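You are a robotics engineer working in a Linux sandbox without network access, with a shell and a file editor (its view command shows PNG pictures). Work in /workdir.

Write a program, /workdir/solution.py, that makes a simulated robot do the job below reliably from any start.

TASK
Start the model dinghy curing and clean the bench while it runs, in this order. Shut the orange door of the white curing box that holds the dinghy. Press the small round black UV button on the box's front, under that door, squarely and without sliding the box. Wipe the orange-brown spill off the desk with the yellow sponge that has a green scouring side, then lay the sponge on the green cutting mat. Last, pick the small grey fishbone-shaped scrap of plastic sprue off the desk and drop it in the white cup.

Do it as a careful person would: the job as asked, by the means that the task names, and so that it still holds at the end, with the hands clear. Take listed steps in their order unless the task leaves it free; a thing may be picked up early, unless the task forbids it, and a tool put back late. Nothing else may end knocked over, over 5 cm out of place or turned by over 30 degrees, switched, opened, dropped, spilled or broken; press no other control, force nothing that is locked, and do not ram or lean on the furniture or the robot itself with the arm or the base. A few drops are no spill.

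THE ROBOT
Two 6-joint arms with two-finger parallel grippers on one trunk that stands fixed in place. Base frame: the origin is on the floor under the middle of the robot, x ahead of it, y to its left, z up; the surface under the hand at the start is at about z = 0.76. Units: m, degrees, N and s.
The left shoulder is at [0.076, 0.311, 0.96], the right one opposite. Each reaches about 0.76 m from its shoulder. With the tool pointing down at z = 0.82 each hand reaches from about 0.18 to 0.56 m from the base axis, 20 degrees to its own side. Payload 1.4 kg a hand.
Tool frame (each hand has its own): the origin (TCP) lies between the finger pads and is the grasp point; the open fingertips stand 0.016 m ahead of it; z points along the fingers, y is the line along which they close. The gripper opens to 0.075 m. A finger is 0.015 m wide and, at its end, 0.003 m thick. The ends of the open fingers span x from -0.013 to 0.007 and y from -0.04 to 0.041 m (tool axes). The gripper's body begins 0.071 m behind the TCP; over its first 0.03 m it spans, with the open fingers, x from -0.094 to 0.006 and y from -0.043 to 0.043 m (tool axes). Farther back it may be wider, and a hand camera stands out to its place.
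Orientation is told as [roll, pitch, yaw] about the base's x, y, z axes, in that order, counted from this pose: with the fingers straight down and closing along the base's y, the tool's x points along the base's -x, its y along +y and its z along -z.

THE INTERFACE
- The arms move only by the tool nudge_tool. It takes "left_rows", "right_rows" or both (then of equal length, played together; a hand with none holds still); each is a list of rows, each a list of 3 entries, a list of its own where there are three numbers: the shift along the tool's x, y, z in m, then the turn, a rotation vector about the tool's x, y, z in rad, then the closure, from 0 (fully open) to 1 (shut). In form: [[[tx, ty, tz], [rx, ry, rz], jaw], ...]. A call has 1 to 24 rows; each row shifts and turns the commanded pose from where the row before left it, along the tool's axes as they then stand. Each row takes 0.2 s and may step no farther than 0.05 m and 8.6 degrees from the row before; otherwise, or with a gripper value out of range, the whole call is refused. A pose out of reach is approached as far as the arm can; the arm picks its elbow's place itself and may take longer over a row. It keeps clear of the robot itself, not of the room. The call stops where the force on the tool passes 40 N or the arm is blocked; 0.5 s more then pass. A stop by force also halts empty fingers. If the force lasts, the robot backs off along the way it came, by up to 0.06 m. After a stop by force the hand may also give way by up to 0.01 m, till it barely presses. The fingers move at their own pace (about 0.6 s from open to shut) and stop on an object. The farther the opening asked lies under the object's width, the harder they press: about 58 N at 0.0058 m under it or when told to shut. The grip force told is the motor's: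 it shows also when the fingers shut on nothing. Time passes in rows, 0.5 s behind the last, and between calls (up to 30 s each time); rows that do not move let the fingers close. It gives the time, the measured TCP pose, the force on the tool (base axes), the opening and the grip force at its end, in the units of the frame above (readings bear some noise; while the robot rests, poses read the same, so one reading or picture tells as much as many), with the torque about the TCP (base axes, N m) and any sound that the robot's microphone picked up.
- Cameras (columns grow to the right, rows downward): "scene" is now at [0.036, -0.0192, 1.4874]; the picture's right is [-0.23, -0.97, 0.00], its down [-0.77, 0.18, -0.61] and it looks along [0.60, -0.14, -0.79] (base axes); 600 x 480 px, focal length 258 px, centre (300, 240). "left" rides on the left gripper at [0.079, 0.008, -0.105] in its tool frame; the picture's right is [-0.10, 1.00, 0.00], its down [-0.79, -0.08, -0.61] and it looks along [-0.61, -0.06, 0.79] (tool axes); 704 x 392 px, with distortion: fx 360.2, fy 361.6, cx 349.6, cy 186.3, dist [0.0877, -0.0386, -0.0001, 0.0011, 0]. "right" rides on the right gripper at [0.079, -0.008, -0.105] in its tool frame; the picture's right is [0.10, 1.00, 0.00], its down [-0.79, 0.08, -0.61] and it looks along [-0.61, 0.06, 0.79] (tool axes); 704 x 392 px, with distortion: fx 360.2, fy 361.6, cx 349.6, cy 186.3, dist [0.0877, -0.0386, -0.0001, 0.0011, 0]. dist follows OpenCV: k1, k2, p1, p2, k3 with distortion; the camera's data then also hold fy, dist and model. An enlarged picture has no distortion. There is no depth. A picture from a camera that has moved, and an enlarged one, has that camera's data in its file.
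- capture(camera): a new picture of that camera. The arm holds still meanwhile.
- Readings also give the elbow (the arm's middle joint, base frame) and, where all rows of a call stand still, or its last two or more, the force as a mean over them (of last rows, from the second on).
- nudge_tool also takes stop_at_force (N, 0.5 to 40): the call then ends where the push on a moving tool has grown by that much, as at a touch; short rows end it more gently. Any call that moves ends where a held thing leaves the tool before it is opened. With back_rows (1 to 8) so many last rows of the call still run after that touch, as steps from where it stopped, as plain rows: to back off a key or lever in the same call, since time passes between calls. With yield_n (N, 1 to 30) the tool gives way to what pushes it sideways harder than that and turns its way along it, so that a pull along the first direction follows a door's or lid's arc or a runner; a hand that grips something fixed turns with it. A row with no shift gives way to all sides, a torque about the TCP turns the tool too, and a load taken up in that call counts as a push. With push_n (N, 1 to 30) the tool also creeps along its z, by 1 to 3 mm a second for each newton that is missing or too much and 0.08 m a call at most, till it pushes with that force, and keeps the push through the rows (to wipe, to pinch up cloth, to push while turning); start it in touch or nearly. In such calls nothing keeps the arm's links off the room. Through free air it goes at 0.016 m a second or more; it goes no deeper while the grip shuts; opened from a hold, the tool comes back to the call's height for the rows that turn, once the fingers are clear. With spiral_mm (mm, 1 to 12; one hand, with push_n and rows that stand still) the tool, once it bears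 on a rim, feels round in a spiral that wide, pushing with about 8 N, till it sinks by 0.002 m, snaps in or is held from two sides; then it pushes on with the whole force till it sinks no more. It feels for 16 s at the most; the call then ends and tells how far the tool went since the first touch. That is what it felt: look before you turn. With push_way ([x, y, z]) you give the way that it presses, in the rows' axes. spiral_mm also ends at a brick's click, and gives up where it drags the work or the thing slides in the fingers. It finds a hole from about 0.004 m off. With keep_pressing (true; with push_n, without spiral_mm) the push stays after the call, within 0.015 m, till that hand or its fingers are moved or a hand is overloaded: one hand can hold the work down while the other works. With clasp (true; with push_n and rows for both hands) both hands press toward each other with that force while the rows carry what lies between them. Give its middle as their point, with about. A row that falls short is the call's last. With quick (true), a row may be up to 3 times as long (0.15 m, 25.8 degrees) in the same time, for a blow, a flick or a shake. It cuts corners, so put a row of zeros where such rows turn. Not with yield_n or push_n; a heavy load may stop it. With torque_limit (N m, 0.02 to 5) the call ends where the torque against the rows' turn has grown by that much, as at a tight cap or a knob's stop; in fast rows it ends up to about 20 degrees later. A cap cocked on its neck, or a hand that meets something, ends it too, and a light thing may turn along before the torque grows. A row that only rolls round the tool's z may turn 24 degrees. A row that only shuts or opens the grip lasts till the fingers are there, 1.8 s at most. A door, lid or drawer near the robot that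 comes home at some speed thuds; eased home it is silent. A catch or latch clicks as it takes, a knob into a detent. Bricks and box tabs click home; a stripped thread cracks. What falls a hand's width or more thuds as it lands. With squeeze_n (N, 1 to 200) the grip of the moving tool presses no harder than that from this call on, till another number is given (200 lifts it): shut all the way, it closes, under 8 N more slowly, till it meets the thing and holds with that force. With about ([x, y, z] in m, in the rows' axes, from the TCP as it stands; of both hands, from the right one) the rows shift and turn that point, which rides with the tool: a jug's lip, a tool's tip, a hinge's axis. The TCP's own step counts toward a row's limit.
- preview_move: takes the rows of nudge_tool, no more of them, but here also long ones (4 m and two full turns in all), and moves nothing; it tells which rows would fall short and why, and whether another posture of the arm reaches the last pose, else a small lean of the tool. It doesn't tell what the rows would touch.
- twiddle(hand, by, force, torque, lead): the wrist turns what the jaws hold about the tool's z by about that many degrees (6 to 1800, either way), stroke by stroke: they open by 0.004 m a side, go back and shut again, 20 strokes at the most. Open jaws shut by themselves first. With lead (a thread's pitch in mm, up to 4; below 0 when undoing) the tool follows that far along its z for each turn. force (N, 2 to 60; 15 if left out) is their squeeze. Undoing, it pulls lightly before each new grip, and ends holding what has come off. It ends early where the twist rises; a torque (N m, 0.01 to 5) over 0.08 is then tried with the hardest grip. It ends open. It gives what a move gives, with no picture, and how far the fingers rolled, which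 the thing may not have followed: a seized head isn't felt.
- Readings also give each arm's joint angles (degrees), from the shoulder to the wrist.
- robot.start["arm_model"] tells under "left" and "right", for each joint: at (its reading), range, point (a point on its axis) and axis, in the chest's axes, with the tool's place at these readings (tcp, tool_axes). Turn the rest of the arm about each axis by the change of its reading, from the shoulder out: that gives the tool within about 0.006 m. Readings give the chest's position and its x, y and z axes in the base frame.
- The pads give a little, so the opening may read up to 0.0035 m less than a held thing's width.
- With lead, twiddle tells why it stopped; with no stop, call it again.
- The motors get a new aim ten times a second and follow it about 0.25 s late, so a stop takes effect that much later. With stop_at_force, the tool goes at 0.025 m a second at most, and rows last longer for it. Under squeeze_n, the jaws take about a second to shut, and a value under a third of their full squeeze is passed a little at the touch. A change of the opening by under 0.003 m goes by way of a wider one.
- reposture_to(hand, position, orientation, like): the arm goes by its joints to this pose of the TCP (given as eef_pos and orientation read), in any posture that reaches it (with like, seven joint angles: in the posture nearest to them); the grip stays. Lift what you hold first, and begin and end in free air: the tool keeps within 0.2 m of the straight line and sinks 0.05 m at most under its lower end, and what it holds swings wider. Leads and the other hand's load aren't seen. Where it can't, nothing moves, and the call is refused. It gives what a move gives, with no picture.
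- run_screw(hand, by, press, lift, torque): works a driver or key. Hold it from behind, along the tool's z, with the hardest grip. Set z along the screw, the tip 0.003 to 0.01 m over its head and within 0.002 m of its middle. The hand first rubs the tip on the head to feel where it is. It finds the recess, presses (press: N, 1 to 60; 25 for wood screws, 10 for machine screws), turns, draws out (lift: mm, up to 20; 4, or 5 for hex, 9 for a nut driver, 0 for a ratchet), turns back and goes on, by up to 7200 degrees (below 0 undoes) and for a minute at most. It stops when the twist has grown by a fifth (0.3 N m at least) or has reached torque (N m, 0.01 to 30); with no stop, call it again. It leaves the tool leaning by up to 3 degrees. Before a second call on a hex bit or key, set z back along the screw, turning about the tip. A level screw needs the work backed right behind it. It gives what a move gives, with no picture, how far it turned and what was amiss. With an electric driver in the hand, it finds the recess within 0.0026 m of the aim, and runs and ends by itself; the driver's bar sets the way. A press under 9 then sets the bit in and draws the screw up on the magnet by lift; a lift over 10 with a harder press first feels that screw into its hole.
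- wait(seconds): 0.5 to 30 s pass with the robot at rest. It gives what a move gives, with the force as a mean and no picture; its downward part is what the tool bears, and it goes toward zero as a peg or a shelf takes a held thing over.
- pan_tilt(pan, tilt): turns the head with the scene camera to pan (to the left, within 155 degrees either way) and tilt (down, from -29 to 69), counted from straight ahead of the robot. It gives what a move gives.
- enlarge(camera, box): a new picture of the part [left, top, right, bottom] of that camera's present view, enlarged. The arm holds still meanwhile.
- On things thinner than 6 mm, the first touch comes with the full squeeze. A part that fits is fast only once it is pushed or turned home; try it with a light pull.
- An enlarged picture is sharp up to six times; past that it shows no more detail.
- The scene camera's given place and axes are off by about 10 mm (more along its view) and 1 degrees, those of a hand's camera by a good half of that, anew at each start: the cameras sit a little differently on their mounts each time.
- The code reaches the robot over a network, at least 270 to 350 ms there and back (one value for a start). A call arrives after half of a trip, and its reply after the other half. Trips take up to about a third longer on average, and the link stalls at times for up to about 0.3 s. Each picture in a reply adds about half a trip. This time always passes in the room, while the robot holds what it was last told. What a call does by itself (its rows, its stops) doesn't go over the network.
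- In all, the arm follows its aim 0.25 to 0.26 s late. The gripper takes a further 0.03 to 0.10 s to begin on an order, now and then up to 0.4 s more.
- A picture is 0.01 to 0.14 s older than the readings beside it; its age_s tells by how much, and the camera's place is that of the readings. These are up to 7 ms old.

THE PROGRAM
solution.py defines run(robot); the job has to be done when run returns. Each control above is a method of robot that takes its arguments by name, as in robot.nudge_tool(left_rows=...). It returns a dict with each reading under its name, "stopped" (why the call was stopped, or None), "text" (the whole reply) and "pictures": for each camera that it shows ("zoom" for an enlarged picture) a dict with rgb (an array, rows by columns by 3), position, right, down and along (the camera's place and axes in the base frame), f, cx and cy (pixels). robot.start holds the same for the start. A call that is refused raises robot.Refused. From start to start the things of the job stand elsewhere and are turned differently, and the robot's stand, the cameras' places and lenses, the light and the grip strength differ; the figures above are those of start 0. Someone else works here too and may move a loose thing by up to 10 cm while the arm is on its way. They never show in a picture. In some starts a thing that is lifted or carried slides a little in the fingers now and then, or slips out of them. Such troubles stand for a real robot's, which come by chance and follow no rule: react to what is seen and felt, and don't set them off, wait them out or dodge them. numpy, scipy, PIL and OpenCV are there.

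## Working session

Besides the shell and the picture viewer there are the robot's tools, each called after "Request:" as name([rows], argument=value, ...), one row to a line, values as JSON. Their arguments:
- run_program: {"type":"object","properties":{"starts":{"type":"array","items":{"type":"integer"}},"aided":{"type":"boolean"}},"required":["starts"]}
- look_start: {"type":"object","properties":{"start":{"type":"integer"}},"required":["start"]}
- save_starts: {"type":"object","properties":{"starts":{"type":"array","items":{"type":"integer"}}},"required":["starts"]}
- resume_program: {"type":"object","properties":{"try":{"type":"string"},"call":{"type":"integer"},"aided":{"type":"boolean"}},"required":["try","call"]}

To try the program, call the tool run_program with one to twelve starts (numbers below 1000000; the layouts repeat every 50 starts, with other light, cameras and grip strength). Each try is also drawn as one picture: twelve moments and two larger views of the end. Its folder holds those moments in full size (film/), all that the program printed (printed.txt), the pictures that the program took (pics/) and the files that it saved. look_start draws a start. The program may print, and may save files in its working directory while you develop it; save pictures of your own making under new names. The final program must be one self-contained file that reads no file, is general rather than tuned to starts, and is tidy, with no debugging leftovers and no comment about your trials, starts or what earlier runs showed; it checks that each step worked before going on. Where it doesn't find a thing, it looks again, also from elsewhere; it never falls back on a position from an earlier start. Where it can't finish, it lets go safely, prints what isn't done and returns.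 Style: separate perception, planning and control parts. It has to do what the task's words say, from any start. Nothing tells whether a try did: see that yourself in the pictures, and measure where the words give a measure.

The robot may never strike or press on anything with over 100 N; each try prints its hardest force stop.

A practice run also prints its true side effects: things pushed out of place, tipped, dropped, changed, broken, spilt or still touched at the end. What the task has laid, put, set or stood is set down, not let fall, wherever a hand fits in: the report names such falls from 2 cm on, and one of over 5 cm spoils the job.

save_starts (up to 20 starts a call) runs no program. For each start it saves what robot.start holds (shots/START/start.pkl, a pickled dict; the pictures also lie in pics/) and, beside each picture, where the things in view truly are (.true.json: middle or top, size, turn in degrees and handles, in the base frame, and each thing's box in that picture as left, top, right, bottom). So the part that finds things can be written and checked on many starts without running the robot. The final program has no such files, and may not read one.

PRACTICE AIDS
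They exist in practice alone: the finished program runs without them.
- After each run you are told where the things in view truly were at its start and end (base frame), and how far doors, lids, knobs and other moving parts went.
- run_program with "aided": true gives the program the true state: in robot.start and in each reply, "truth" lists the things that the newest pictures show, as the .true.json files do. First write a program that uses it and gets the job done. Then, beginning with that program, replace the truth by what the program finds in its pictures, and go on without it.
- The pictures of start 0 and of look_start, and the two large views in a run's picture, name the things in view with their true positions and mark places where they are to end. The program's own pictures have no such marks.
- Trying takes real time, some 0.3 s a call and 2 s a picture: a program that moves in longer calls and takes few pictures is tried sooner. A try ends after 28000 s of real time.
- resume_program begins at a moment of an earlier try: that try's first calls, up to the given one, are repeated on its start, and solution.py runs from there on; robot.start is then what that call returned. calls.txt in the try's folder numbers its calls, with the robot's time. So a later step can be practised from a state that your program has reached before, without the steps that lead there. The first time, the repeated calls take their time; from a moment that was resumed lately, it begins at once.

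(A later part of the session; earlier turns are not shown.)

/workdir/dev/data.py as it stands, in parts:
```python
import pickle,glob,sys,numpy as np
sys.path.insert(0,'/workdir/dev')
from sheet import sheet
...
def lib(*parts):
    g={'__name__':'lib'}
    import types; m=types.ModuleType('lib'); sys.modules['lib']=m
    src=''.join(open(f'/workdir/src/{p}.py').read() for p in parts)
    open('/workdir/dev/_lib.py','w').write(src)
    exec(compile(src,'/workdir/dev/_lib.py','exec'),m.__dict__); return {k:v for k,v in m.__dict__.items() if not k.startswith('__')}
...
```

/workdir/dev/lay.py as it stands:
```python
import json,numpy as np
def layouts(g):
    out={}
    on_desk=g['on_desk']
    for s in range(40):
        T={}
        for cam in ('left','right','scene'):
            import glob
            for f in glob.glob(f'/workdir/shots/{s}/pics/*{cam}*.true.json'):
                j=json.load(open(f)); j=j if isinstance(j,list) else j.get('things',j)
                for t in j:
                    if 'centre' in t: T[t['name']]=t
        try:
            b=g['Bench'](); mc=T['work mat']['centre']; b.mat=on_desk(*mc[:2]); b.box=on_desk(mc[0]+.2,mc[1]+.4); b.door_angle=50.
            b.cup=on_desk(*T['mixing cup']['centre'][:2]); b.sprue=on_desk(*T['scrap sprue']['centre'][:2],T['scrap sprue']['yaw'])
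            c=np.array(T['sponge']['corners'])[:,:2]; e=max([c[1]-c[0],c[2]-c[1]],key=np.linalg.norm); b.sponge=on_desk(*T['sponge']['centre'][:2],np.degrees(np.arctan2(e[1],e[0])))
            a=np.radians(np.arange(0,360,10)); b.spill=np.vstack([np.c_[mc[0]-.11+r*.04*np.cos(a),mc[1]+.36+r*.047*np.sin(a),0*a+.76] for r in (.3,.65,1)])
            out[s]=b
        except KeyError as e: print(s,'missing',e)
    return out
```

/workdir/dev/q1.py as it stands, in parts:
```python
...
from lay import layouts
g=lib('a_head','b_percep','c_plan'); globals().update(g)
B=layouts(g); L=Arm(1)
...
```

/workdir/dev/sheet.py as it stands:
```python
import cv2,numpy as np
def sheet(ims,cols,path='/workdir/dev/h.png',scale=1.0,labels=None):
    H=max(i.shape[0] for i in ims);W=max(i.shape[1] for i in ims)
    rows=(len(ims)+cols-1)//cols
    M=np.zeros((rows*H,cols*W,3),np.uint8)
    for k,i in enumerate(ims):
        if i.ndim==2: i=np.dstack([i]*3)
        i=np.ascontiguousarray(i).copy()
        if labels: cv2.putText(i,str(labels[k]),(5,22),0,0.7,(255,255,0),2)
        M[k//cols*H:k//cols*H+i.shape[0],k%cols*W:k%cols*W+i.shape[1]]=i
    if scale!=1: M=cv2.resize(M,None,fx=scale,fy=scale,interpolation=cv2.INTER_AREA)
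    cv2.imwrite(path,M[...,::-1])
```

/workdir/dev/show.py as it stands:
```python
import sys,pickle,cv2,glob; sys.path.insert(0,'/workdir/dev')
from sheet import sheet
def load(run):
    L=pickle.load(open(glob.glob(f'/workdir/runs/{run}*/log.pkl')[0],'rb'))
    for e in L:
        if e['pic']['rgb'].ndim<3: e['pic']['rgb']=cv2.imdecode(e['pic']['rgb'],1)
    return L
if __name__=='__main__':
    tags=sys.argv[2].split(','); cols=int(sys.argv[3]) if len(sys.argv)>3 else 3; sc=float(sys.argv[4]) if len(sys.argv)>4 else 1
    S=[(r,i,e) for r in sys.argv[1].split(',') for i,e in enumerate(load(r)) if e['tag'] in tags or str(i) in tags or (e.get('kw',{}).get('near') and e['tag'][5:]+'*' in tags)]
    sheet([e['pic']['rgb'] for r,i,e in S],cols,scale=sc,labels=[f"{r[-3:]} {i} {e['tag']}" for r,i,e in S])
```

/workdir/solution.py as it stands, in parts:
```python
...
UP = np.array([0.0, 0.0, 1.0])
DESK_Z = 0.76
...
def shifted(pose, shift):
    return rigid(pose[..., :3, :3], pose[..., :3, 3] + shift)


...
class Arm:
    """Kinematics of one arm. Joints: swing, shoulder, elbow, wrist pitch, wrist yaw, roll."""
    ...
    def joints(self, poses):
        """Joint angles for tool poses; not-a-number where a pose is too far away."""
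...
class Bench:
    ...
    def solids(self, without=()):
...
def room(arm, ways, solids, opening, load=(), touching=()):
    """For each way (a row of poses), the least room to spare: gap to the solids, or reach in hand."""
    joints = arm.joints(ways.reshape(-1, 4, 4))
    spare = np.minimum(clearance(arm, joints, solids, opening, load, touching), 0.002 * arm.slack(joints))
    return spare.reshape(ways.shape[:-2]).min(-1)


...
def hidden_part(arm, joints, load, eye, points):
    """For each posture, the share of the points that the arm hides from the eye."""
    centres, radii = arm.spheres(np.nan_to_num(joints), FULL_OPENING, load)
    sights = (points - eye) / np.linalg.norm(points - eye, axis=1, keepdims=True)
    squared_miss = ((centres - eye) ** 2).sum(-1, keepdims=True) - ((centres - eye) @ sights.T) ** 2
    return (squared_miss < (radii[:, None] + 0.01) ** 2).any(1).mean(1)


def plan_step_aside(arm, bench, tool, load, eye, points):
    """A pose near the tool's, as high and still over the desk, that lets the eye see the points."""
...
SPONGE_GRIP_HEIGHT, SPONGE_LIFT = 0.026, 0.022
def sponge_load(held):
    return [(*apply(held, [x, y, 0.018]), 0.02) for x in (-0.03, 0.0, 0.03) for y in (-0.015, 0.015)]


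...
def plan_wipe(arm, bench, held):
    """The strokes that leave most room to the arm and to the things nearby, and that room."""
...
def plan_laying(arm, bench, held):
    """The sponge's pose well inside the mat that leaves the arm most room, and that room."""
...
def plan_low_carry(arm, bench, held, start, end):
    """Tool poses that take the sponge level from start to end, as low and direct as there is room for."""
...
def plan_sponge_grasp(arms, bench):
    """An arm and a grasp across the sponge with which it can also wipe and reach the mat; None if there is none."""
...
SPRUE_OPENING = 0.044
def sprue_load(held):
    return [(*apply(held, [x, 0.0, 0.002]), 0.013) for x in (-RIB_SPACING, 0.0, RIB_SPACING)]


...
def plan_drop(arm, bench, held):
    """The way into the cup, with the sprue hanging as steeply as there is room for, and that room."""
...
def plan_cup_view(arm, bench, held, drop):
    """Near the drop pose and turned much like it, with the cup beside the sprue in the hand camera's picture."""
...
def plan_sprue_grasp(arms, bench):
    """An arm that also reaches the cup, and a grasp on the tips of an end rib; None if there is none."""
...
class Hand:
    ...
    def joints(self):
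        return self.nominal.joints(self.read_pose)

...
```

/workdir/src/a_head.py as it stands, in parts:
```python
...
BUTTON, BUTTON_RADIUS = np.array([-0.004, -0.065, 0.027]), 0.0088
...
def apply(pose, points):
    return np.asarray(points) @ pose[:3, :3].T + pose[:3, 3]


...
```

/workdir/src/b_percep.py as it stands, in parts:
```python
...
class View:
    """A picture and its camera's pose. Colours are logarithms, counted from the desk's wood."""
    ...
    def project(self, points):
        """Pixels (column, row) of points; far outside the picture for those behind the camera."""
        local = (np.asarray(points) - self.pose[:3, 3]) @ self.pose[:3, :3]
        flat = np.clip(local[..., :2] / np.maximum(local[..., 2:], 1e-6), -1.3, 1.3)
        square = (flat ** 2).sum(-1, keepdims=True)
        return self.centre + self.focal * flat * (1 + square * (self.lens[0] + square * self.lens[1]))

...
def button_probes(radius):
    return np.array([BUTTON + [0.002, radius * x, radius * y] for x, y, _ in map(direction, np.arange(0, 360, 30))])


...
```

```bash
cd /workdir; wc -l solution.py; cat > dev/q2.py <<'E'
import sys,time; sys.path.insert(0,'/workdir/dev')
from data import *
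from lay import layouts
g=lib('a_head','b_percep','c_plan'); globals().update(g)
B=layouts(g); L,R=Arm(1),Arm(-1); eye=np.array([0.04,0.0,1.49])
for s,b in B.items():
    b.door_angle=0; t0=time.time(); out='%2d '%s
    try:
        arm,gr=plan_sponge_grasp([L,R],b); held=np.linalg.inv(gr)@b.sponge
        st,_=plan_wipe(arm,b,held); load=sponge_load(held)
        plan_low_carry(arm,b,held,b.sponge,st[0])
        a=plan_step_aside(arm,b,shifted(st[-1]@np.linalg.inv(held),SPONGE_LIFT*UP),load,eye,b.spill)
        out+='%s hid %.2f '%('LR'[arm is R],hidden_part(arm,arm.joints(a),load,eye,b.spill)[0])
        mid=shifted(a@held,-SPONGE_LIFT*UP); plan_low_carry(arm,b,held,st[-1],mid); end=plan_laying(arm,b,held)[0]
        w=plan_low_carry(arm,b,held,mid,end); out+='h%2.0f '%(((w[3]@held)[2,3]-DESK_Z)*1e3); b.sponge=end
        arm,gr=plan_sprue_grasp([L,R],b); held=np.linalg.inv(gr)@b.sprue; way,sp=plan_drop(arm,b,held); v=plan_cup_view(arm,b,held,way[0])
        out+='%s t%2.0f st%2.0f sp%2.0f v%2.0f '%('LR'[arm is R],np.degrees(np.arccos(-gr[2,2])),np.degrees(np.arcsin(abs((way[0]@held)[2,0]))),sp*1e3,1e3*room(arm,v[None,None],b.solids(),SPRUE_OPENING,sprue_load(held))[0])
    except Exception as e: out+=repr(e)
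    print(out,'%.1fs'%(time.time()-t0),end=' | ' if s%2==0 else '\n')
E
python3 dev/q2.py
```

```text
1661 solution.py
 0 L hid 0.00 h22 L t 8 st62 sp18 v41  0.5s |  1 L hid 0.00 h22 L t 0 st65 sp20 v37  0.7s
 2 L hid 0.00 h22 L t 0 st65 sp20 v37  0.6s |  3 L hid 0.00 h22 L t 0 st65 sp20 v37  0.7s
 4 L hid 0.00 h22 L t 8 st62 sp18 v38  0.7s |  5 L hid 0.00 h22 L t 0 st65 sp20 v37  0.6s
 6 L hid 0.00 h22 L t 0 st70 sp20 v37  0.6s |  7 R hid 0.00 h22 L t 0 st65 sp20 v37  0.6s
 8 L hid 0.00 h22 L t 0 st65 sp20 v37  0.6s |  9 L hid 0.00 h80 L t 0 st65 sp20 v37  0.7s
10 R hid 0.00 h45 L t16 st49 sp20 v46  0.6s | 11 R hid 0.00 h22 L t 0 st65 sp20 v37  0.6s
12 L hid 0.00 h22 L tnan st65 sp20 v37  0.6s | 13 L hid 0.00 h22 L t 0 st65 sp20 v37  0.7s
14 L hid 0.00 h22 L t 0 st65 sp20 v37  0.5s | 15 L hid 0.00 h22 L t16 st49 sp20 v46  0.6s
16 R hid 0.00 h22 L t 0 st65 sp20 v37  0.7s | 17 L hid 0.00 h22 L t 0 st65 sp20 v37  0.7s
18 L hid 0.00 h22 L t 0 st65 sp20 v37  0.7s | 19 L hid 0.00 h22 L t 8 st62 sp18 v41  0.6s
20 L hid 0.00 h22 L t 0 st65 sp20 v37  0.7s | 21 L hid 0.00 h22 L t16 st49 sp20 v46  0.7s
22 L hid 0.00 h22 L t 0 st65 sp20 v37  0.7s | 23 L hid 0.00 h22 L t 8 st62 sp18 v41  0.7s
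24 L hid 0.00 h22 L t 0 st70 sp20 v31  0.8s | 25 L hid 0.00 h22 L t 0 st70 sp16 v37  0.8s
26 R hid 0.00 h22 L t 0 st65 sp20 v37  0.7s | 27 R hid 0.00 h22 L t 0 st65 sp20 v37  0.7s
28 L hid 0.00 h22 L t 0 st65 sp20 v37  0.7s | 29 L hid 0.00 h22 L t 0 st65 sp20 v37  0.7s
30 L hid 0.00 h22 L t 0 st65 sp20 v37  0.7s | 31 L hid 0.00 h22 L t 0 st65 sp20 v37  0.8s
32 L hid 0.00 h22 L t 8 st62 sp18 v41  0.6s | 33 L hid 0.00 h22 L t 0 st65 sp20 v37  0.6s
34 L hid 0.00 h22 L t 0 st65 sp20 v37  0.6s | 35 L hid 0.00 h22 L t 0 st65 sp20 v37  0.7s
36 L hid 0.00 h80 L t 0 st65 sp20 v37  0.7s | 37 L hid 0.00 h22 L t 0 st65 sp20 v37  0.6s
38 L hid 0.00 h22 L t 0 st65 sp20 v37  0.7s | 39 R hid 0.00 h22 L t 0 st70 sp19 v37  0.6s/workdir/dev/q2.py:17: RuntimeWarning: invalid value encountered in arccos
  out+='%s t%2.0f st%2.0f sp%2.0f v%2.0f '%('LR'[arm is R],np.degrees(np.arccos(-gr[2,2])),np.degrees(np.arcsin(abs((way[0]@held)[2,0]))),sp*1e3,1e3*room(arm,v[None,None],b.solids(),SPRUE_OPENING,sprue_load(held))[0])
```

Request:
run_program(starts=[66,68,69])

```text
start 66: the program ran to its end; ended at 258 s after 148 calls; force stops 0; side effects: none; picture: runs/014_start66/film.png
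truly, at the start (base frame, m): curing box door middle [0.566, 0.154, 0.881], turned to 50.0 degrees (shut 0.0, open 110.0); sponge middle [0.429, -0.08, 0.776]; work mat top [0.45, -0.28, 0.763], turned -90.0 degrees; scrap sprue middle [0.451, 0.088, 0.762], turned 99.0 degrees; mixing cup middle [0.603, -0.09, 0.79], turned 7.0 degrees; work mat middle [0.45, -0.28, 0.761], turned -90.0 degrees
truly, at the end (base frame, m): curing box door middle [0.646, 0.116, 0.881], turned to 0.0 degrees (shut 0.0, open 110.0); curing box start button middle [0.648, 0.055, 0.787], slid to -0.0 (shut 0.0, open 0.002); sponge middle [0.449, -0.277, 0.779]; work mat top [0.45, -0.28, 0.763], turned -90.0 degrees; scrap sprue middle [0.605, -0.09, 0.788], turned -165.0 degrees; mixing cup middle [0.603, -0.09, 0.79], turned 7.0 degrees; work mat middle [0.45, -0.28, 0.761], turned -90.0 degrees
truly, parts that move: curing box door turns from 0 (shut) to 110 (open) degrees: 50 at the start, -0 to 50 on the way, 0 at the end; curing box start button slides from 0 (shut) to 2 (open) mm: -0 at the start, -0 to 1.5 on the way, -0 at the end; parts scale tare button slides from 0 (shut) to 2 (open) mm: -0 at the start, -0 to -0 on the way, -0 at the end; charger start button slides from 0 (shut) to 2 (open) mm: -0 at the start, -0 to -0 on the way, -0 at the end
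All done.

start 68: the program ran to its end; ended at 335 s after 184 calls; force stops 0; side effects: none; picture: runs/014_start68/film.png
truly, at the start (base frame, m): curing box door middle [0.566, 0.254, 0.881], turned to 50.0 degrees (shut 0.0, open 110.0); sponge middle [0.402, 0.044, 0.776]; scrap sprue middle [0.353, 0.308, 0.762], turned 2.0 degrees; mixing cup middle [0.569, 0.1, 0.79], turned -65.0 degrees; work mat middle [0.45, -0.18, 0.761], turned -90.0 degrees
truly, at the end (base frame, m): curing box door middle [0.646, 0.216, 0.881], turned to 0.0 degrees (shut 0.0, open 110.0); curing box start button middle [0.648, 0.155, 0.787], slid to -0.0 (shut 0.0, open 0.002); sponge middle [0.415, -0.104, 0.779]; work mat top [0.45, -0.18, 0.763], turned -90.0 degrees; scrap sprue middle [0.569, 0.097, 0.788], turned -177.0 degrees; mixing cup middle [0.571, 0.097, 0.79], turned -66.0 degrees; spare rudder middle [0.4, -0.78, 0.762], turned -90.0 degrees
truly, parts that move: curing box door turns from 0 (shut) to 110 (open) degrees: 50 at the start, -0 to 50 on the way, 0 at the end; curing box start button slides from 0 (shut) to 2 (open) mm: -0 at the start, -0 to 1.5 on the way, -0 at the end; parts scale tare button slides from 0 (shut) to 2 (open) mm: -0 at the start, -0 to -0 on the way, -0 at the end; charger start button slides from 0 (shut) to 2 (open) mm: -0 at the start, -0 to -0 on the way, -0 at the end
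All done.

start 69: the program ran to its end; ended at 384 s after 219 calls; force stops 0; side effects: none; picture: runs/014_start69/film.png
truly, at the start (base frame, m): curing box door middle [0.566, 0.204, 0.881], turned to 50.0 degrees (shut 0.0, open 110.0); curing box start button middle [0.648, 0.105, 0.787], slid to -0.0 (shut 0.0, open 0.002); sponge middle [0.415, -0.03, 0.776]; scrap sprue middle [0.505, 0.217, 0.762], turned -153.0 degrees; mixing cup middle [0.462, 0.096, 0.79], turned 18.0 degrees; work mat middle [0.45, -0.23, 0.761], turned -90.0 degrees
truly, at the end (base frame, m): curing box door middle [0.646, 0.166, 0.881], turned to 0.0 degrees (shut 0.0, open 110.0); curing box start button middle [0.648, 0.105, 0.787], slid to -0.0 (shut 0.0, open 0.002); sponge middle [0.406, -0.153, 0.779]; work mat top [0.45, -0.23, 0.763], turned -90.0 degrees; scrap sprue middle [0.464, 0.095, 0.788], turned -102.0 degrees; mixing cup middle [0.462, 0.094, 0.79], turned 15.0 degrees; work mat middle [0.45, -0.23, 0.761], turned -90.0 degrees; spare rudder middle [0.4, -0.83, 0.762], turned -90.0 degrees
truly, parts that move: curing box door turns from 0 (shut) to 110 (open) degrees: 50 at the start, -0 to 50 on the way, 0 at the end; curing box start button slides from 0 (shut) to 2 (open) mm: -0 at the start, -0 to 1.5 on the way, -0 at the end; parts scale tare button slides from 0 (shut) to 2 (open) mm: -0 at the start, -0 to -0 on the way, -0 at the end; charger start button slides from 0 (shut) to 2 (open) mm: -0 at the start, -0 to -0 on the way, -0 at the end
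All done.
```

```bash
cd /workdir; for s in 66 68 69; do echo "--- $s"; grep -E "==|!!|heard|wet|display|door_angle" runs/014_start$s/log.txt | cut -c1-60 | tr '\n' ';' | sed 's/  */ /g; s/call //g; s/door_angle/da/g'; echo; done; python3 dev/show.py 014_start66,014_start68,014_start69 'drop,end,wet' 6 0.45
```

```text
--- 66
== get_ready t0 0; #2 t7 da 50.25 ; #4 wet 544;== shut_door t35 19; #5 t39 da 50.25 ; #10 t51 da 10.0 ; #11 t54 da 3.25 ; #12 t57 da 0.75 ; #13 t59 da 1.0 ;== shut_door t63 35; #14 t68 da 0.75 ;== press_button t68 37; #15 display 1.00;== press_button t104 65; #22 display 1.00; [88 t137.3] ['heard: click'];== press_button t141 90; #29 display -0.13;== put_cup_back t146 92;== wipe_and_lay_sponge t146 92; #37 wet 0;== wipe_and_lay_sponge t202 114; #41 wet 0;== drop_sprue t205 117;== aim_at_cup t227 129;== drop_sprue t248 142;== put_cup_back t255 147;
--- 68
== get_ready t0 0; #2 t8 da 50.0 ; #4 wet 596;== shut_door t35 19; #5 t40 da 50.25 ;== move_cup t40 22;== shut_door t67 36; #11 t72 da 50.0 ; #16 t88 da 11.25 ; #17 t91 da 2.0 ; #18 t93 da 0.5 ; #19 t95 da 0.5 ;== shut_door t99 52; #20 t102 da 0.5 ;== press_button t102 54; #21 display 1.00;== press_button t137 82; #28 display 1.00; [102 t167.0] ['heard: click'];== press_button t170 104; #35 display -0.01;== put_cup_back t177 107;== move_cup t177 108;== put_cup_back t204 122;== wipe_and_lay_sponge t209 124; #51 wet 10; #53 wet 0;== wipe_and_lay_sponge t279 151; #57 wet 0;== drop_sprue t284 154;== aim_at_cup t307 166;== drop_sprue t327 179;== put_cup_back t332 183;
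--- 69
== get_ready t0 0; #2 t5 da 49.75 ; #4 wet 547;== shut_door t32 18; #5 t36 da 49.75 ;== move_cup t36 21;== shut_door t65 36; #12 t70 da 49.75 ; #17 t86 da 8.0 ; #18 t88 da 3.75 ; #19 t91 da 1.0 ; #20 t93 da 1.0 ;== shut_door t97 52; #21 t101 da 0.25 ;== press_button t101 54; #22 display 1.00;== press_button t136 81; #29 display 1.00;== press_button t180 113; #36 display 1.00; [136 t213.0] ['heard: click'];== press_button t216 138; #43 display 0.00;== put_cup_back t223 141;== move_cup t223 142;== put_cup_back t248 155;== wipe_and_lay_sponge t252 157; #59 wet 23; #61 wet 0;== wipe_and_lay_sponge t323 184; #65 wet 0;== drop_sprue t330 188;== aim_at_cup t353 200;== drop_sprue t376 214;== put_cup_back t381 218;
```

View /workdir/dev/h.png

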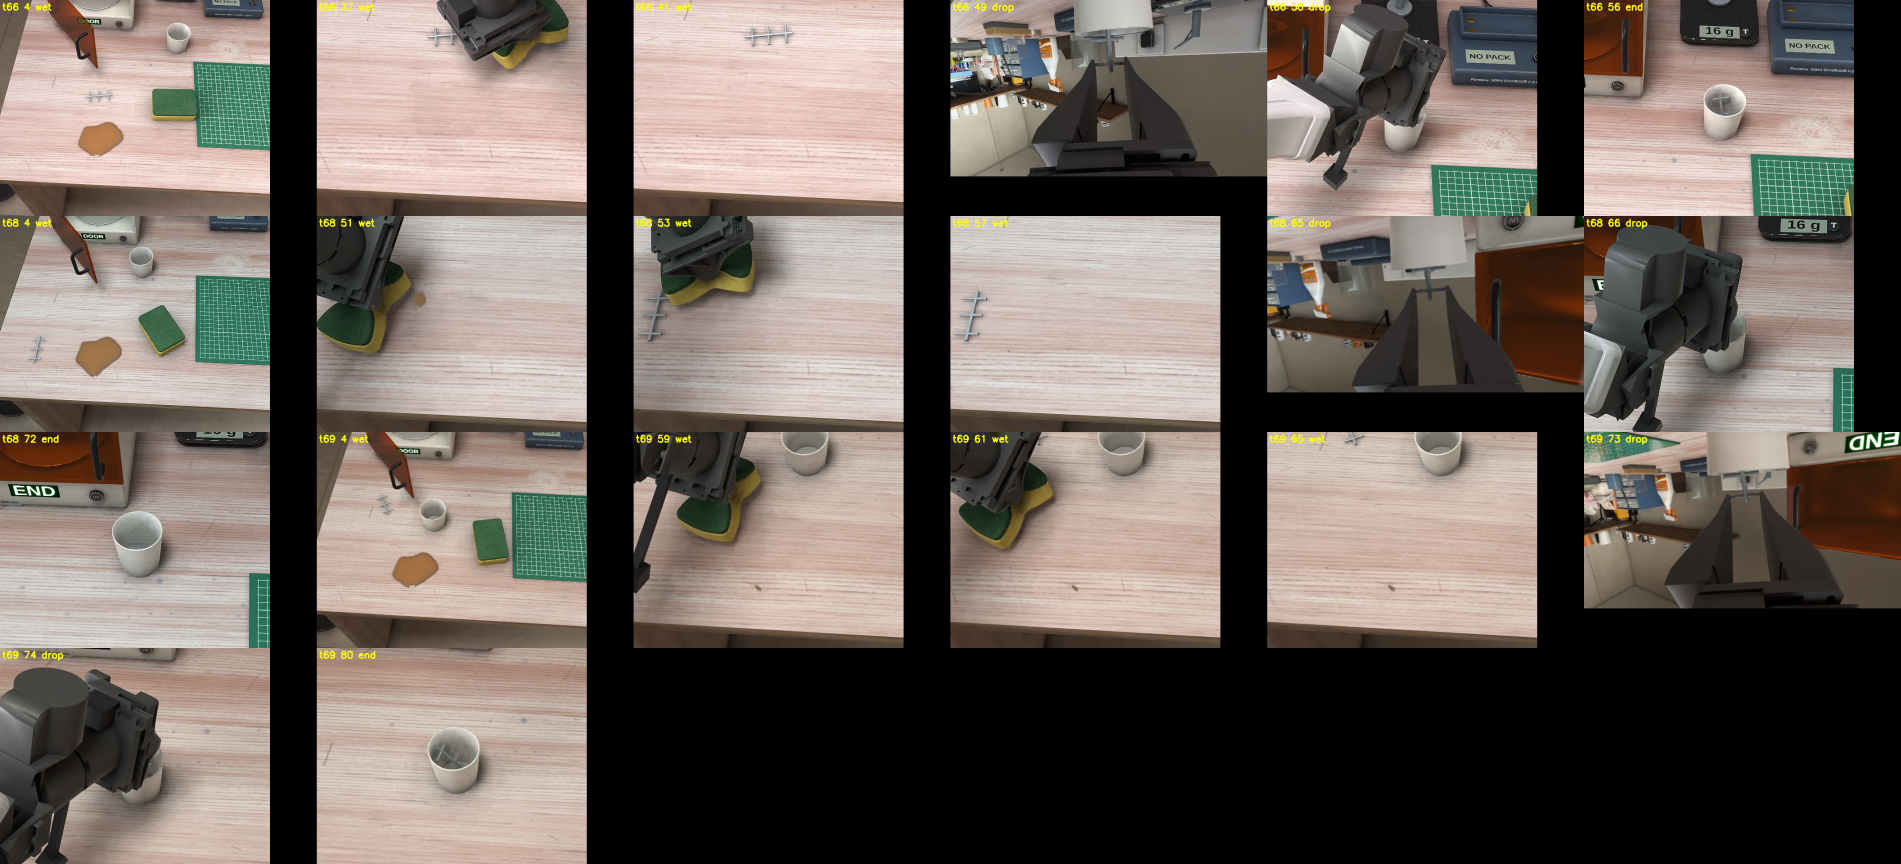

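```bash
cd /workdir; for s in 66 69; do echo "--- $s"; awk '/== press_button/{n++} n==1||n==2' runs/014_start$s/log.txt | grep -v "cup\|sponge\|sprue" | cut -c1-95 | sed 's/  */ /g' | head -60; done | head -120; python3 dev/show.py 014_start69 '4,65' 2 1
```

```text
--- 66
== press_button t68 call 37
 #15 display 1.00
 40(2) l t71.1 pos [203. 501.6 999. ] err [ 3. 1.6 -1. ] F [2.5, 2.2, 0.9] gap 0.0 36.7
 41(24) l t76.8 pos [525.9 94.7 858.3] err [ 325.9 -405.3 -141.7] F [-3.5, 2.1, 3.1] gap 0.0
 42(3) l t78.3 pos [581.3 66.4 822. ] err [ 381.3 -433.6 -178. ] F [-4.7, 2.1, 4.4] gap 0.0 
 44(3) l t80.3 pos [596.9 66.2 805.3] err [ 14.3 -1. -11.6] F [-5.7, 1.5, 4.4] gap 0.0 36.
 45(1) l t81.4 pos [597.4 66.4 801.2] err [-0.2 -1.1 1.3] F [-2.5, 1.5, 2.6] gap 0.0 37.0
 #20 t81 button [648.8 142.7 759.6] 1 0.67
 47(3) l t83.4 pos [601. 80.9 789.7] err [ 3.5 13.5 -10.3] F [-2.4, 0.8, 2.8] gap 0.0 36.
 48(1) l t84.4 pos [602. 80.2 789.9] err [-0.6 -0.7 -1.7] F [-2.7, 0.1, 3.3] gap 0.0 37.0
 #21 t84 button [639.5 139.3 759.7] 1 0.82
 50(2) l t86.2 pos [614.2 77.3 795.3] err [11.6 -3.6 3.8] F [-4.9, 2.0, 3.6] gap 0.0 36.8
 51(1) l t87.3 pos [613.7 77.9 792.4] err [0.3 0.1 0.8] F [-3.1, 0.5, 2.7] gap 0.0 37.3
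 52(1) l t88.4 pos [617. 77.8 792.5] err [3.7 0. 0.8] F [-4.6, 0.8, -0.4] gap 0.0 37.1
 53(1) l t89.5 pos [618.1 78.2 791.8] err [1.2 0.3 0.1] F [-5.9, 1.7, 4.1] gap 0.0 37.2
 54(1) l t90.5 pos [618.7 77.7 792.1] err [ 0.6 -0.2 0.4] F [-2.7, 0.9, 2.3] gap 0.0 37.1
 55(1) l t91.6 pos [619.9 77.3 792.8] err [ 0.6 -0.7 1.1] F [-4.6, 1.0, 2.7] gap 0.0 36.8
 56(1) l t92.6 pos [621.1 78. 793.1] err [0.7 0.1 1.4] F [-3.1, 0.7, 2.2] gap 0.0 36.8
 57(1) l t93.7 pos [621.9 77.9 793. ] err [ 0.3 -0.1 1.3] F [-4.1, 1.3, 2.3] gap 0.0 36.9
 58(1) l t94.7 pos [623.9 77.9 792.9] err [ 1. -0.1 1.2] F [-3.3, 1.1, 2.3] gap 0.0 37.0
 59(1) l t95.8 pos [625.1 78.4 793.4] err [1.1 0.4 1.7] F [-5.7, 2.6, 4.7] gap 0.0 36.9
 60(1) l t96.8 pos [626. 78.4 794.2] err [0.8 0.3 2.5] F [-3.2, 1.6, 2.1] gap 0.0 36.8
 61(1) l t97.9 pos [627.2 78.4 793.3] err [0.7 0.3 1.6] F [-3.5, 0.8, 3.8] gap 0.0 37.0
 62(1) l t98.9 pos [628.7 77.9 792.2] err [ 1. -0.2 0.5] F [-4.9, 1.8, 4.3] gap 0.0 36.8
 63(1) l t100.0 pos [629.9 77.3 793.5] err [ 1.1 -0.8 1.8] F [-5.2, 2.1, 3.2] gap 0.0 37.0
 64(1) l t101.0 pos [631.4 77.8 793.6] err [ 1.3 -0.3 1.9] F [-4.5, 1.0, 3.0] gap 0.0 36.4
 65(8) l t103.5 pos [559.8 78. 817.5] err [-71.4 -0.1 25.8] F [3.3, -1.2, -3.9] gap 0.0 3
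== press_button t104 call 65
 66(24) l t109.2 pos [198.9 501.3 996.6] err [-362.5 424.4 169.9] F [0.5, -2.3, -4.0] gap 0
 #22 display 1.00
 69(2) l t112.2 pos [199. 501.5 996.6] err [-1. 1.5 -3.4] F [-0.7, -0.1, -2.4] gap 0.0 36.
 70(24) l t117.8 pos [527. 91.5 858.9] err [ 327. -408.5 -141.1] F [-1.4, 2.7, 1.4] gap 0.
 71(3) l t119.3 pos [582. 64.1 821.5] err [ 382. -435.9 -178.5] F [-4.8, 1.3, 4.3] gap 0.0
 73(3) l t121.3 pos [596. 66. 805.9] err [ 13.4 -1.2 -11.1] F [-3.6, 0.8, 2.1] gap 0.0 37
 74(1) l t122.4 pos [597.7 67.5 800.1] err [0.1 0.1 0.2] F [-3.3, 1.7, 3.3] gap 0.0 36.9
 #27 t122 button [653.7 145.2 757.7] 1 0.66
 76(4) l t124.6 pos [605.5 83.2 787.5] err [ 7.9 15.8 -12.4] F [-3.1, 1.1, 2.8] gap 0.0 36
 77(1) l t125.6 pos [607.7 82.9 789.1] err [ 0.2 -0.5 -0.6] F [-2.5, 1.0, 2.0] gap 0.0 36.8
 #28 t126 button [650.7 143.5 758.5] 1 0.75
 79(3) l t127.6 pos [626.2 80. 794. ] err [18.7 -3.4 4.4] F [-3.4, 1.2, 2.9] gap 0.0 36.2
 80(1) l t128.7 pos [625.7 81.5 790.8] err [ 1.1 -0.5 0.3] F [-2.8, 1.0, 1.6] gap 0.0 36.7
 81(1) l t129.9 pos [628.3 82.7 790.4] err [ 3.7 0.6 -0. ] F [0.2, -1.5, -1.3] gap 0.0 37.0
 82(1) l t131.0 pos [630. 82.3 790.6] err [1.9 0.2 0.1] F [-3.1, 1.7, 3.3] gap 0.0 37.1
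 83(1) l t132.0 pos [630.5 83. 790.7] err [1.2 0.9 0.3] F [-2.9, 1.4, 2.6] gap 0.0 36.7
 84(1) l t133.1 pos [631.6 82.6 791.1] err [1.1 0.5 0.6] F [-4.3, 1.1, 3.0] gap 0.0 36.5
 85(1) l t134.1 pos [632.6 82.1 791.2] err [ 0.9 -0.1 0.7] F [-3.5, 1.1, 1.9] gap 0.0 36.8
 86(1) l t135.2 pos [633.5 81.9 791.7] err [ 0.6 -0.3 1.3] F [-3.2, 0.5, 2.5] gap 0.0 37.1
 87(1) l t136.2 pos [634. 82.1 791.8] err [-0.1 -0.1 1.4] F [-3.8, -0.3, 3.0] gap 0.0 36.5
 [88 t137.3] ['heard: click']
 88(1) l t137.3 pos [634.7 82.2 791.4] err [-0.6 -0. 0.9] F [-4.3, 0.8, 3.4] gap 0.0 36.8
 89(1) l t138.3 pos [635.2 82.2 791.2] err [-1.3 -0. 0.7] F [-8.1, 2.0, 4.1] gap 0.0 36.9
 90(7) l t140.6 pos [570.7 81.1 816.9] err [-66.9 -1.2 26.4] F [3.2, -1.5, -3.4] gap 0.0 3
--- 69
== press_button t101 call 54
 #22 display 1.00
 57(2) l t104.6 pos [201. 503. 997.7] err [ 1. 3. -2.3] F [3.3, 1.9, 0.0] gap 0.0003 0.0
 58(24) l t110.2 pos [534.1 127.8 891.9] err [ 334.1 -372.2 -108.1] F [-3.7, 1.8, 3.0] gap 0.
 59(4) l t111.9 pos [574.9 112.2 817.5] err [ 374.9 -387.8 -182.5] F [-2.5, 1.7, 3.9] gap 0.0
 61(3) l t113.8 pos [591. 112.3 801.6] err [ 14.7 -1.1 -15.4] F [-4.8, 1.8, 5.0] gap 0.0003
 #27 t114 button [640. 188.8 758.4] 0 0.59
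 63(3) l t115.8 pos [593.4 125.5 793.9] err [ 2.1 12.1 -6. ] F [-3.3, -0.7, 4.9] gap 0.0003 0
 64(1) l t116.8 pos [592.8 128.2 788.8] err [-0.3 0.6 -1.6] F [-1.9, 0.2, 2.4] gap 0.0003 0.
 #28 t117 button [630.3 185.5 759.1] 0 0.77
 66(2) l t118.6 pos [603.3 124.4 795.2] err [10.3 -3.2 4.8] F [-2.8, 0.4, 2.0] gap 0.0003 0.
 67(1) l t119.6 pos [603.3 125.4 790.5] err [-0.1 1. -0.6] F [-2.7, 0.4, 3.3] gap 0.0003 0.
 68(1) l t120.6 pos [607. 124.6 792.2] err [3.7 0.3 1.1] F [-2.6, 0.1, -0.2] gap 0.0003 0.0
 69(1) l t121.7 pos [607.4 125.5 791.8] err [0.5 1.1 0.7] F [-3.3, -0.4, 2.0] gap 0.0003 0.0
 70(1) l t122.7 pos [609.1 125. 792. ] err [1. 0.7 0.9] F [-2.6, -0.1, 3.8] gap 0.0003 0.1
 71(1) l t123.7 pos [610.2 124.6 791.9] err [0.9 0.2 0.8] F [-4.5, 0.6, 2.9] gap 0.0003 0.0
 72(1) l t124.8 pos [612.1 123.6 791.8] err [ 1.6 -0.8 0.7] F [-4.4, 1.2, 1.8] gap 0.0003 0.
 73(1) l t125.9 pos [613.2 124.5 791.9] err [1.5 0.1 0.8] F [-2.4, 0.7, 1.7] gap 0.0003 0.1
 74(1) l t126.9 pos [614.5 124.3 792.3] err [ 1.6 -0.1 1.3] F [-3.2, 1.4, 2.6] gap 0.0003 0.
 75(1) l t127.9 pos [615. 124.7 791.6] err [0.9 0.3 0.5] F [-3.6, 0.7, 2.5] gap 0.0003 0.1
 76(1) l t128.9 pos [617. 124.1 791.5] err [ 1.7 -0.4 0.4] F [-5.8, 1.6, 5.5] gap 0.0003 0.
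 77(1) l t130.0 pos [617.9 124. 792.2] err [ 1.4 -0.5 1.2] F [-3.2, 0.7, 3.0] gap 0.0003 0.
 78(1) l t131.0 pos [619. 124.5 792.5] err [1.3 0. 1.4] F [-2.6, 0.2, 2.7] gap 0.0003 0.1
 79(1) l t132.1 pos [619. 124.6 792.5] err [0.1 0.1 1.4] F [-2.8, 0.2, 3.3] gap 0.0003 0.0
 80(1) l t133.1 pos [621. 124.1 791.2] err [ 0.9 -0.3 0.2] F [-2.9, 0.1, 2.8] gap 0.0003 0.
 81(8) l t135.5 pos [550. 124.7 816.7] err [-71.3 0.3 25.6] F [4.2, -1.5, -5.1] gap 0.000
== press_button t136 call 81
 82(24) l t141.2 pos [228.3 503.4 983.9] err [-323.1 379.2 157.8] F [1.0, 0.5, 0.4] gap 0.0
 83(1) l t142.2 pos [201. 498.9 994.7] err [-350.4 374.7 168.6] F [-0.2, -2.5, -3.4] gap 0
 #29 display 1.00
 86(2) l t145.1 pos [201.2 499.2 995.1] err [ 1.2 -0.8 -4.9] F [0.7, -1.4, -2.3] gap 0.0003 0
 87(24) l t150.7 pos [532.5 129.1 892.7] err [ 332.5 -370.9 -107.3] F [-4.1, 2.2, 3.7] gap 0.
 88(4) l t152.3 pos [576.4 111.8 818.5] err [ 376.4 -388.2 -181.5] F [-4.3, 1.8, 3.6] gap 0.0
 90(3) l t154.4 pos [589.4 112.3 803.3] err [ 13.1 -1.1 -13.6] F [-3.1, 0.7, 4.2] gap 0.0003
 91(1) l t155.4 pos [591.6 113.3 800.5] err [ 0.3 -0.2 0.5] F [-2.2, 0.7, 4.1] gap 0.0003 0.
 #34 t155 button [638.4 188.1 758.7] 0 0.59
 93(3) l t157.4 pos [594. 126.5 792.8] err [ 2.7 13.1 -7.2] F [-1.3, -0.1, 1.8] gap 0.0003 0
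 94(1) l t158.5 pos [593.5 126.2 792.1] err [ 2. -0.6 1.5] F [1.8, -1.8, -1.6] gap 0.0003 0
 95(1) l t159.6 pos [591.3 127.4 789.9] err [-0.2 0.6 -0.8] F [1.2, -0.5, 2.1] gap 0.0003 0.
 #35 t160 button [630.1 185.3 759.2] 0 0.79
 97(3) l t161.5 pos [600. 124.8 792.7] err [ 8.5 -2. 2. ] F [-1.7, 0.3, 2.2] gap 0.0003 0.
 98(1) l t162.6 pos [601.7 123.1 789.8] err [-1.5 -1. -1.3] F [-2.8, 1.0, -0.6] gap 0.0003 0
 99(1) l t163.7 pos [602.7 124. 788.8] err [-0.5 -0.1 -2.3] F [-2.5, -0.1, 1.2] gap 0.0003 0
 100(1) l t164.7 pos [607.8 124. 792. ] err [ 4.6 -0.1 0.9] F [-1.1, -1.2, 0.2] gap 0.0003 
 101(1) l t165.8 pos [608.6 124.2 791.3] err [1.9 0. 0.2] F [-4.0, 1.3, 2.6] gap 0.0003 0.0
 102(1) l t166.8 pos [609.9 124. 792. ] err [ 2. -0.2 0.8] F [-2.1, 1.1, 2.7] gap 0.0003 0
 103(1) l t167.8 pos [611. 123.7 792.4] err [ 1.8 -0.5 1.3] F [-2.7, 1.1, 3.5] gap 0.0003 0
 104(1) l t168.9 pos [612.4 124. 792.2] err [ 2.1 -0.2 1.1] F [-3.6, 0.1, 2.5] gap 0.0003 0
 105(1) l t169.9 pos [612.5 124.1 792.2] err [ 1. -0.1 1.1] F [-2.8, -0.2, 3.3] gap 0.0003 
 106(1) l t171.0 pos [614.4 124.3 792.6] err [1.7 0.1 1.4] F [-4.8, 0.5, 3.3] gap 0.0003 0.1
 107(1) l t172.1 pos [615.5 124. 793. ] err [ 1.6 -0.2 1.9] F [-2.9, -0.3, 3.2] gap 0.0003 
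 108(1) l t173.1 pos [616.3 123.7 792.2] err [ 1.2 -0.4 1.1] F [-3.1, 0.2, 2.5] gap 0.0003 0
 109(1) l t174.1 pos [618.3 123.4 792.1] err [ 2. -0.8 1. ] F [-3.3, 1.0, 2.3] gap 0.0003 0
 110(1) l t175.2 pos [619.4 123.8 792.5] err [ 1.9 -0.4 1.4] F [-3.3, 0.3, 3.2] gap 0.0003 0
 111(1) l t176.2 pos [620.3 123.9 792.7] err [ 1.6 -0.3 1.5] F [-2.4, 1.0, 3.8] gap 0.0003 0
 112(1) l t177.2 pos [622.2 124.4 793. ] err [2.3 0.2 1.9] F [-4.8, 0.3, 3.6] gap 0.0003 0.0
 113(8) l t179.6 pos [551.3 126.8 818.8] err [-69.8 2.6 27.6] F [3.7, 0.3, -0.8] gap 0.000
```

View /workdir/dev/h.png

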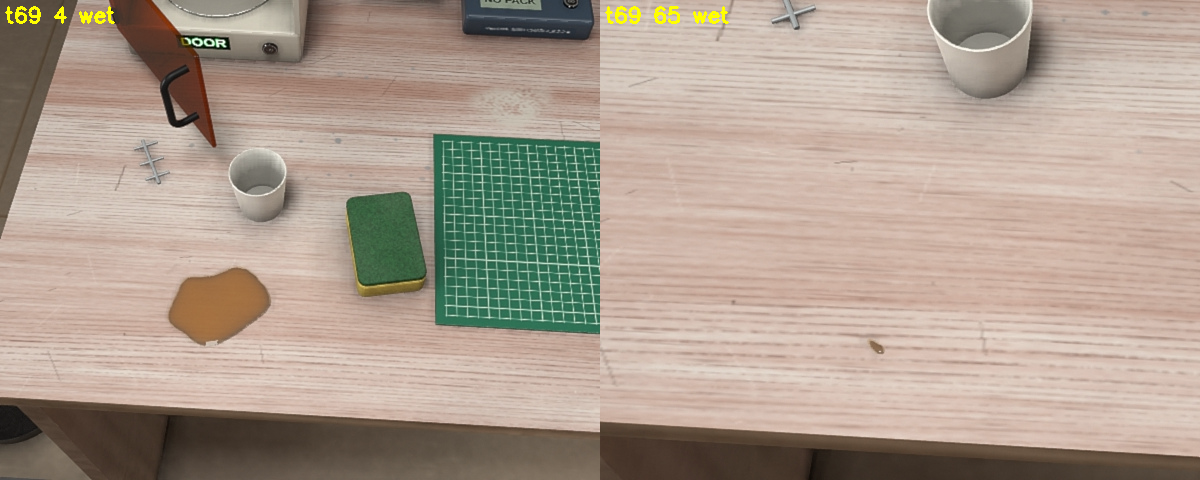

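```bash
cd /workdir; cat > dev/q3.py <<'E'
import sys; sys.path.insert(0,'/workdir/dev')
from data import *
from show import load
g=lib('a_head','b_percep','c_plan'); globals().update(g)
ims=[];lab=[]
for r in ('014_start66','014_start69','014_start68'):
    for i,e in enumerate(load(r)):
        if e['tag']=='find_button':
            v=View(e['pic'],e['pose']); p=e['result']; c=v.project(apply(p,BUTTON)).astype(int)
            im=cv2.resize(v.rgb[max(c[1]-60,0):c[1]+50,c[0]-90:c[0]+60],None,fx=2.6,fy=2.6,interpolation=cv2.INTER_CUBIC)
            for q in v.project(apply(p,button_probes(BUTTON_RADIUS))):
                cv2.circle(im,tuple(((q+0.5-[c[0]-90,max(c[1]-60,0)])*2.6).astype(int).tolist()),1,(0,255,0),-1)
            ims.append(im); lab.append('%s %d %.0f'%(r[-2:],i,p[0,3]*1e3))
sheet(ims[:10],4,labels=lab)
E
python3 dev/q3.py; grep -A14 "#4[12] .* button" runs/014_start69/log.txt | grep "button"; grep -B1 -A2 click runs/014_start6[89]/log.txt | cut -c20-110;  grep "button \[" runs/014_start68/log.txt; grep " box \[" runs/014_start6*/log.txt
```

```text
 #41 t200 button [646.4 192.4 757.1] 0 0.57
 #42 t203 button [643.3 190.6 757.4] 0 0.71
== press_button t216 call 138
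g.txt-   101(1) l t165.9 pos [619.7 161.6 795.8] err [1.4 0.2 1.2] F [-3.7, 0.0, 2.3] gap 0
g.txt:  [102 t167.0]  ['heard: click']
g.txt-   102(1) l t167.0 pos [620.8 161.7 795.9] err [1.2 0.2 1.2] F [-4.1, 0.2, 3.6] gap 0
g.txt-   103(1) l t168.0 pos [621.3 161.7 795.7] err [0.5 0.2 1. ] F [-5.3, 0.6, 3.2] gap 0

g.txt-   135(1) l t212.0 pos [624.2 129.6 789.2] err [-0.4  0.1 -0.1] F [-4.8, 1.5, 2.3] ga
g.txt:  [136 t213.0]  ['heard: click']
g.txt-   136(1) l t213.0 pos [625.5 129.7 788.9] err [-0.3  0.2 -0.4] F [-6.4, 0.7, 3.5] ga
g.txt-   137(1) l t214.1 pos [625.8 129.6 788.8] err [-1.2  0.1 -0.4] F [-9.7, 3.1, 4.5] ga
 #26 t116 button [638.9 222.2 763.3] 1 0.72
 #27 t119 button [627.7 216.9 765.1] 1 0.75
 #33 t157 button [638.6 222.2 763.1] 1 0.71
 #34 t160 button [640.1 222.7 762.7] 1 0.73
runs/014_start66/log.txt: #0 t7 box [661.5 129.5 760. ] 0 0.45
runs/014_start66/log.txt: #1 t7 box [660.8 129.5 760. ] 1 0.78
runs/014_start68/log.txt: #0 t8 box [646. 218. 760.] 0 0.62
runs/014_start68/log.txt: #1 t8 box [646.  217.5 760. ] 1 0.88
runs/014_start69/log.txt: #0 t5 box [654.5 174.3 760. ] 0 0.45
runs/014_start69/log.txt: #1 t5 box [655.2 174.8 760. ] 0 0.84
```

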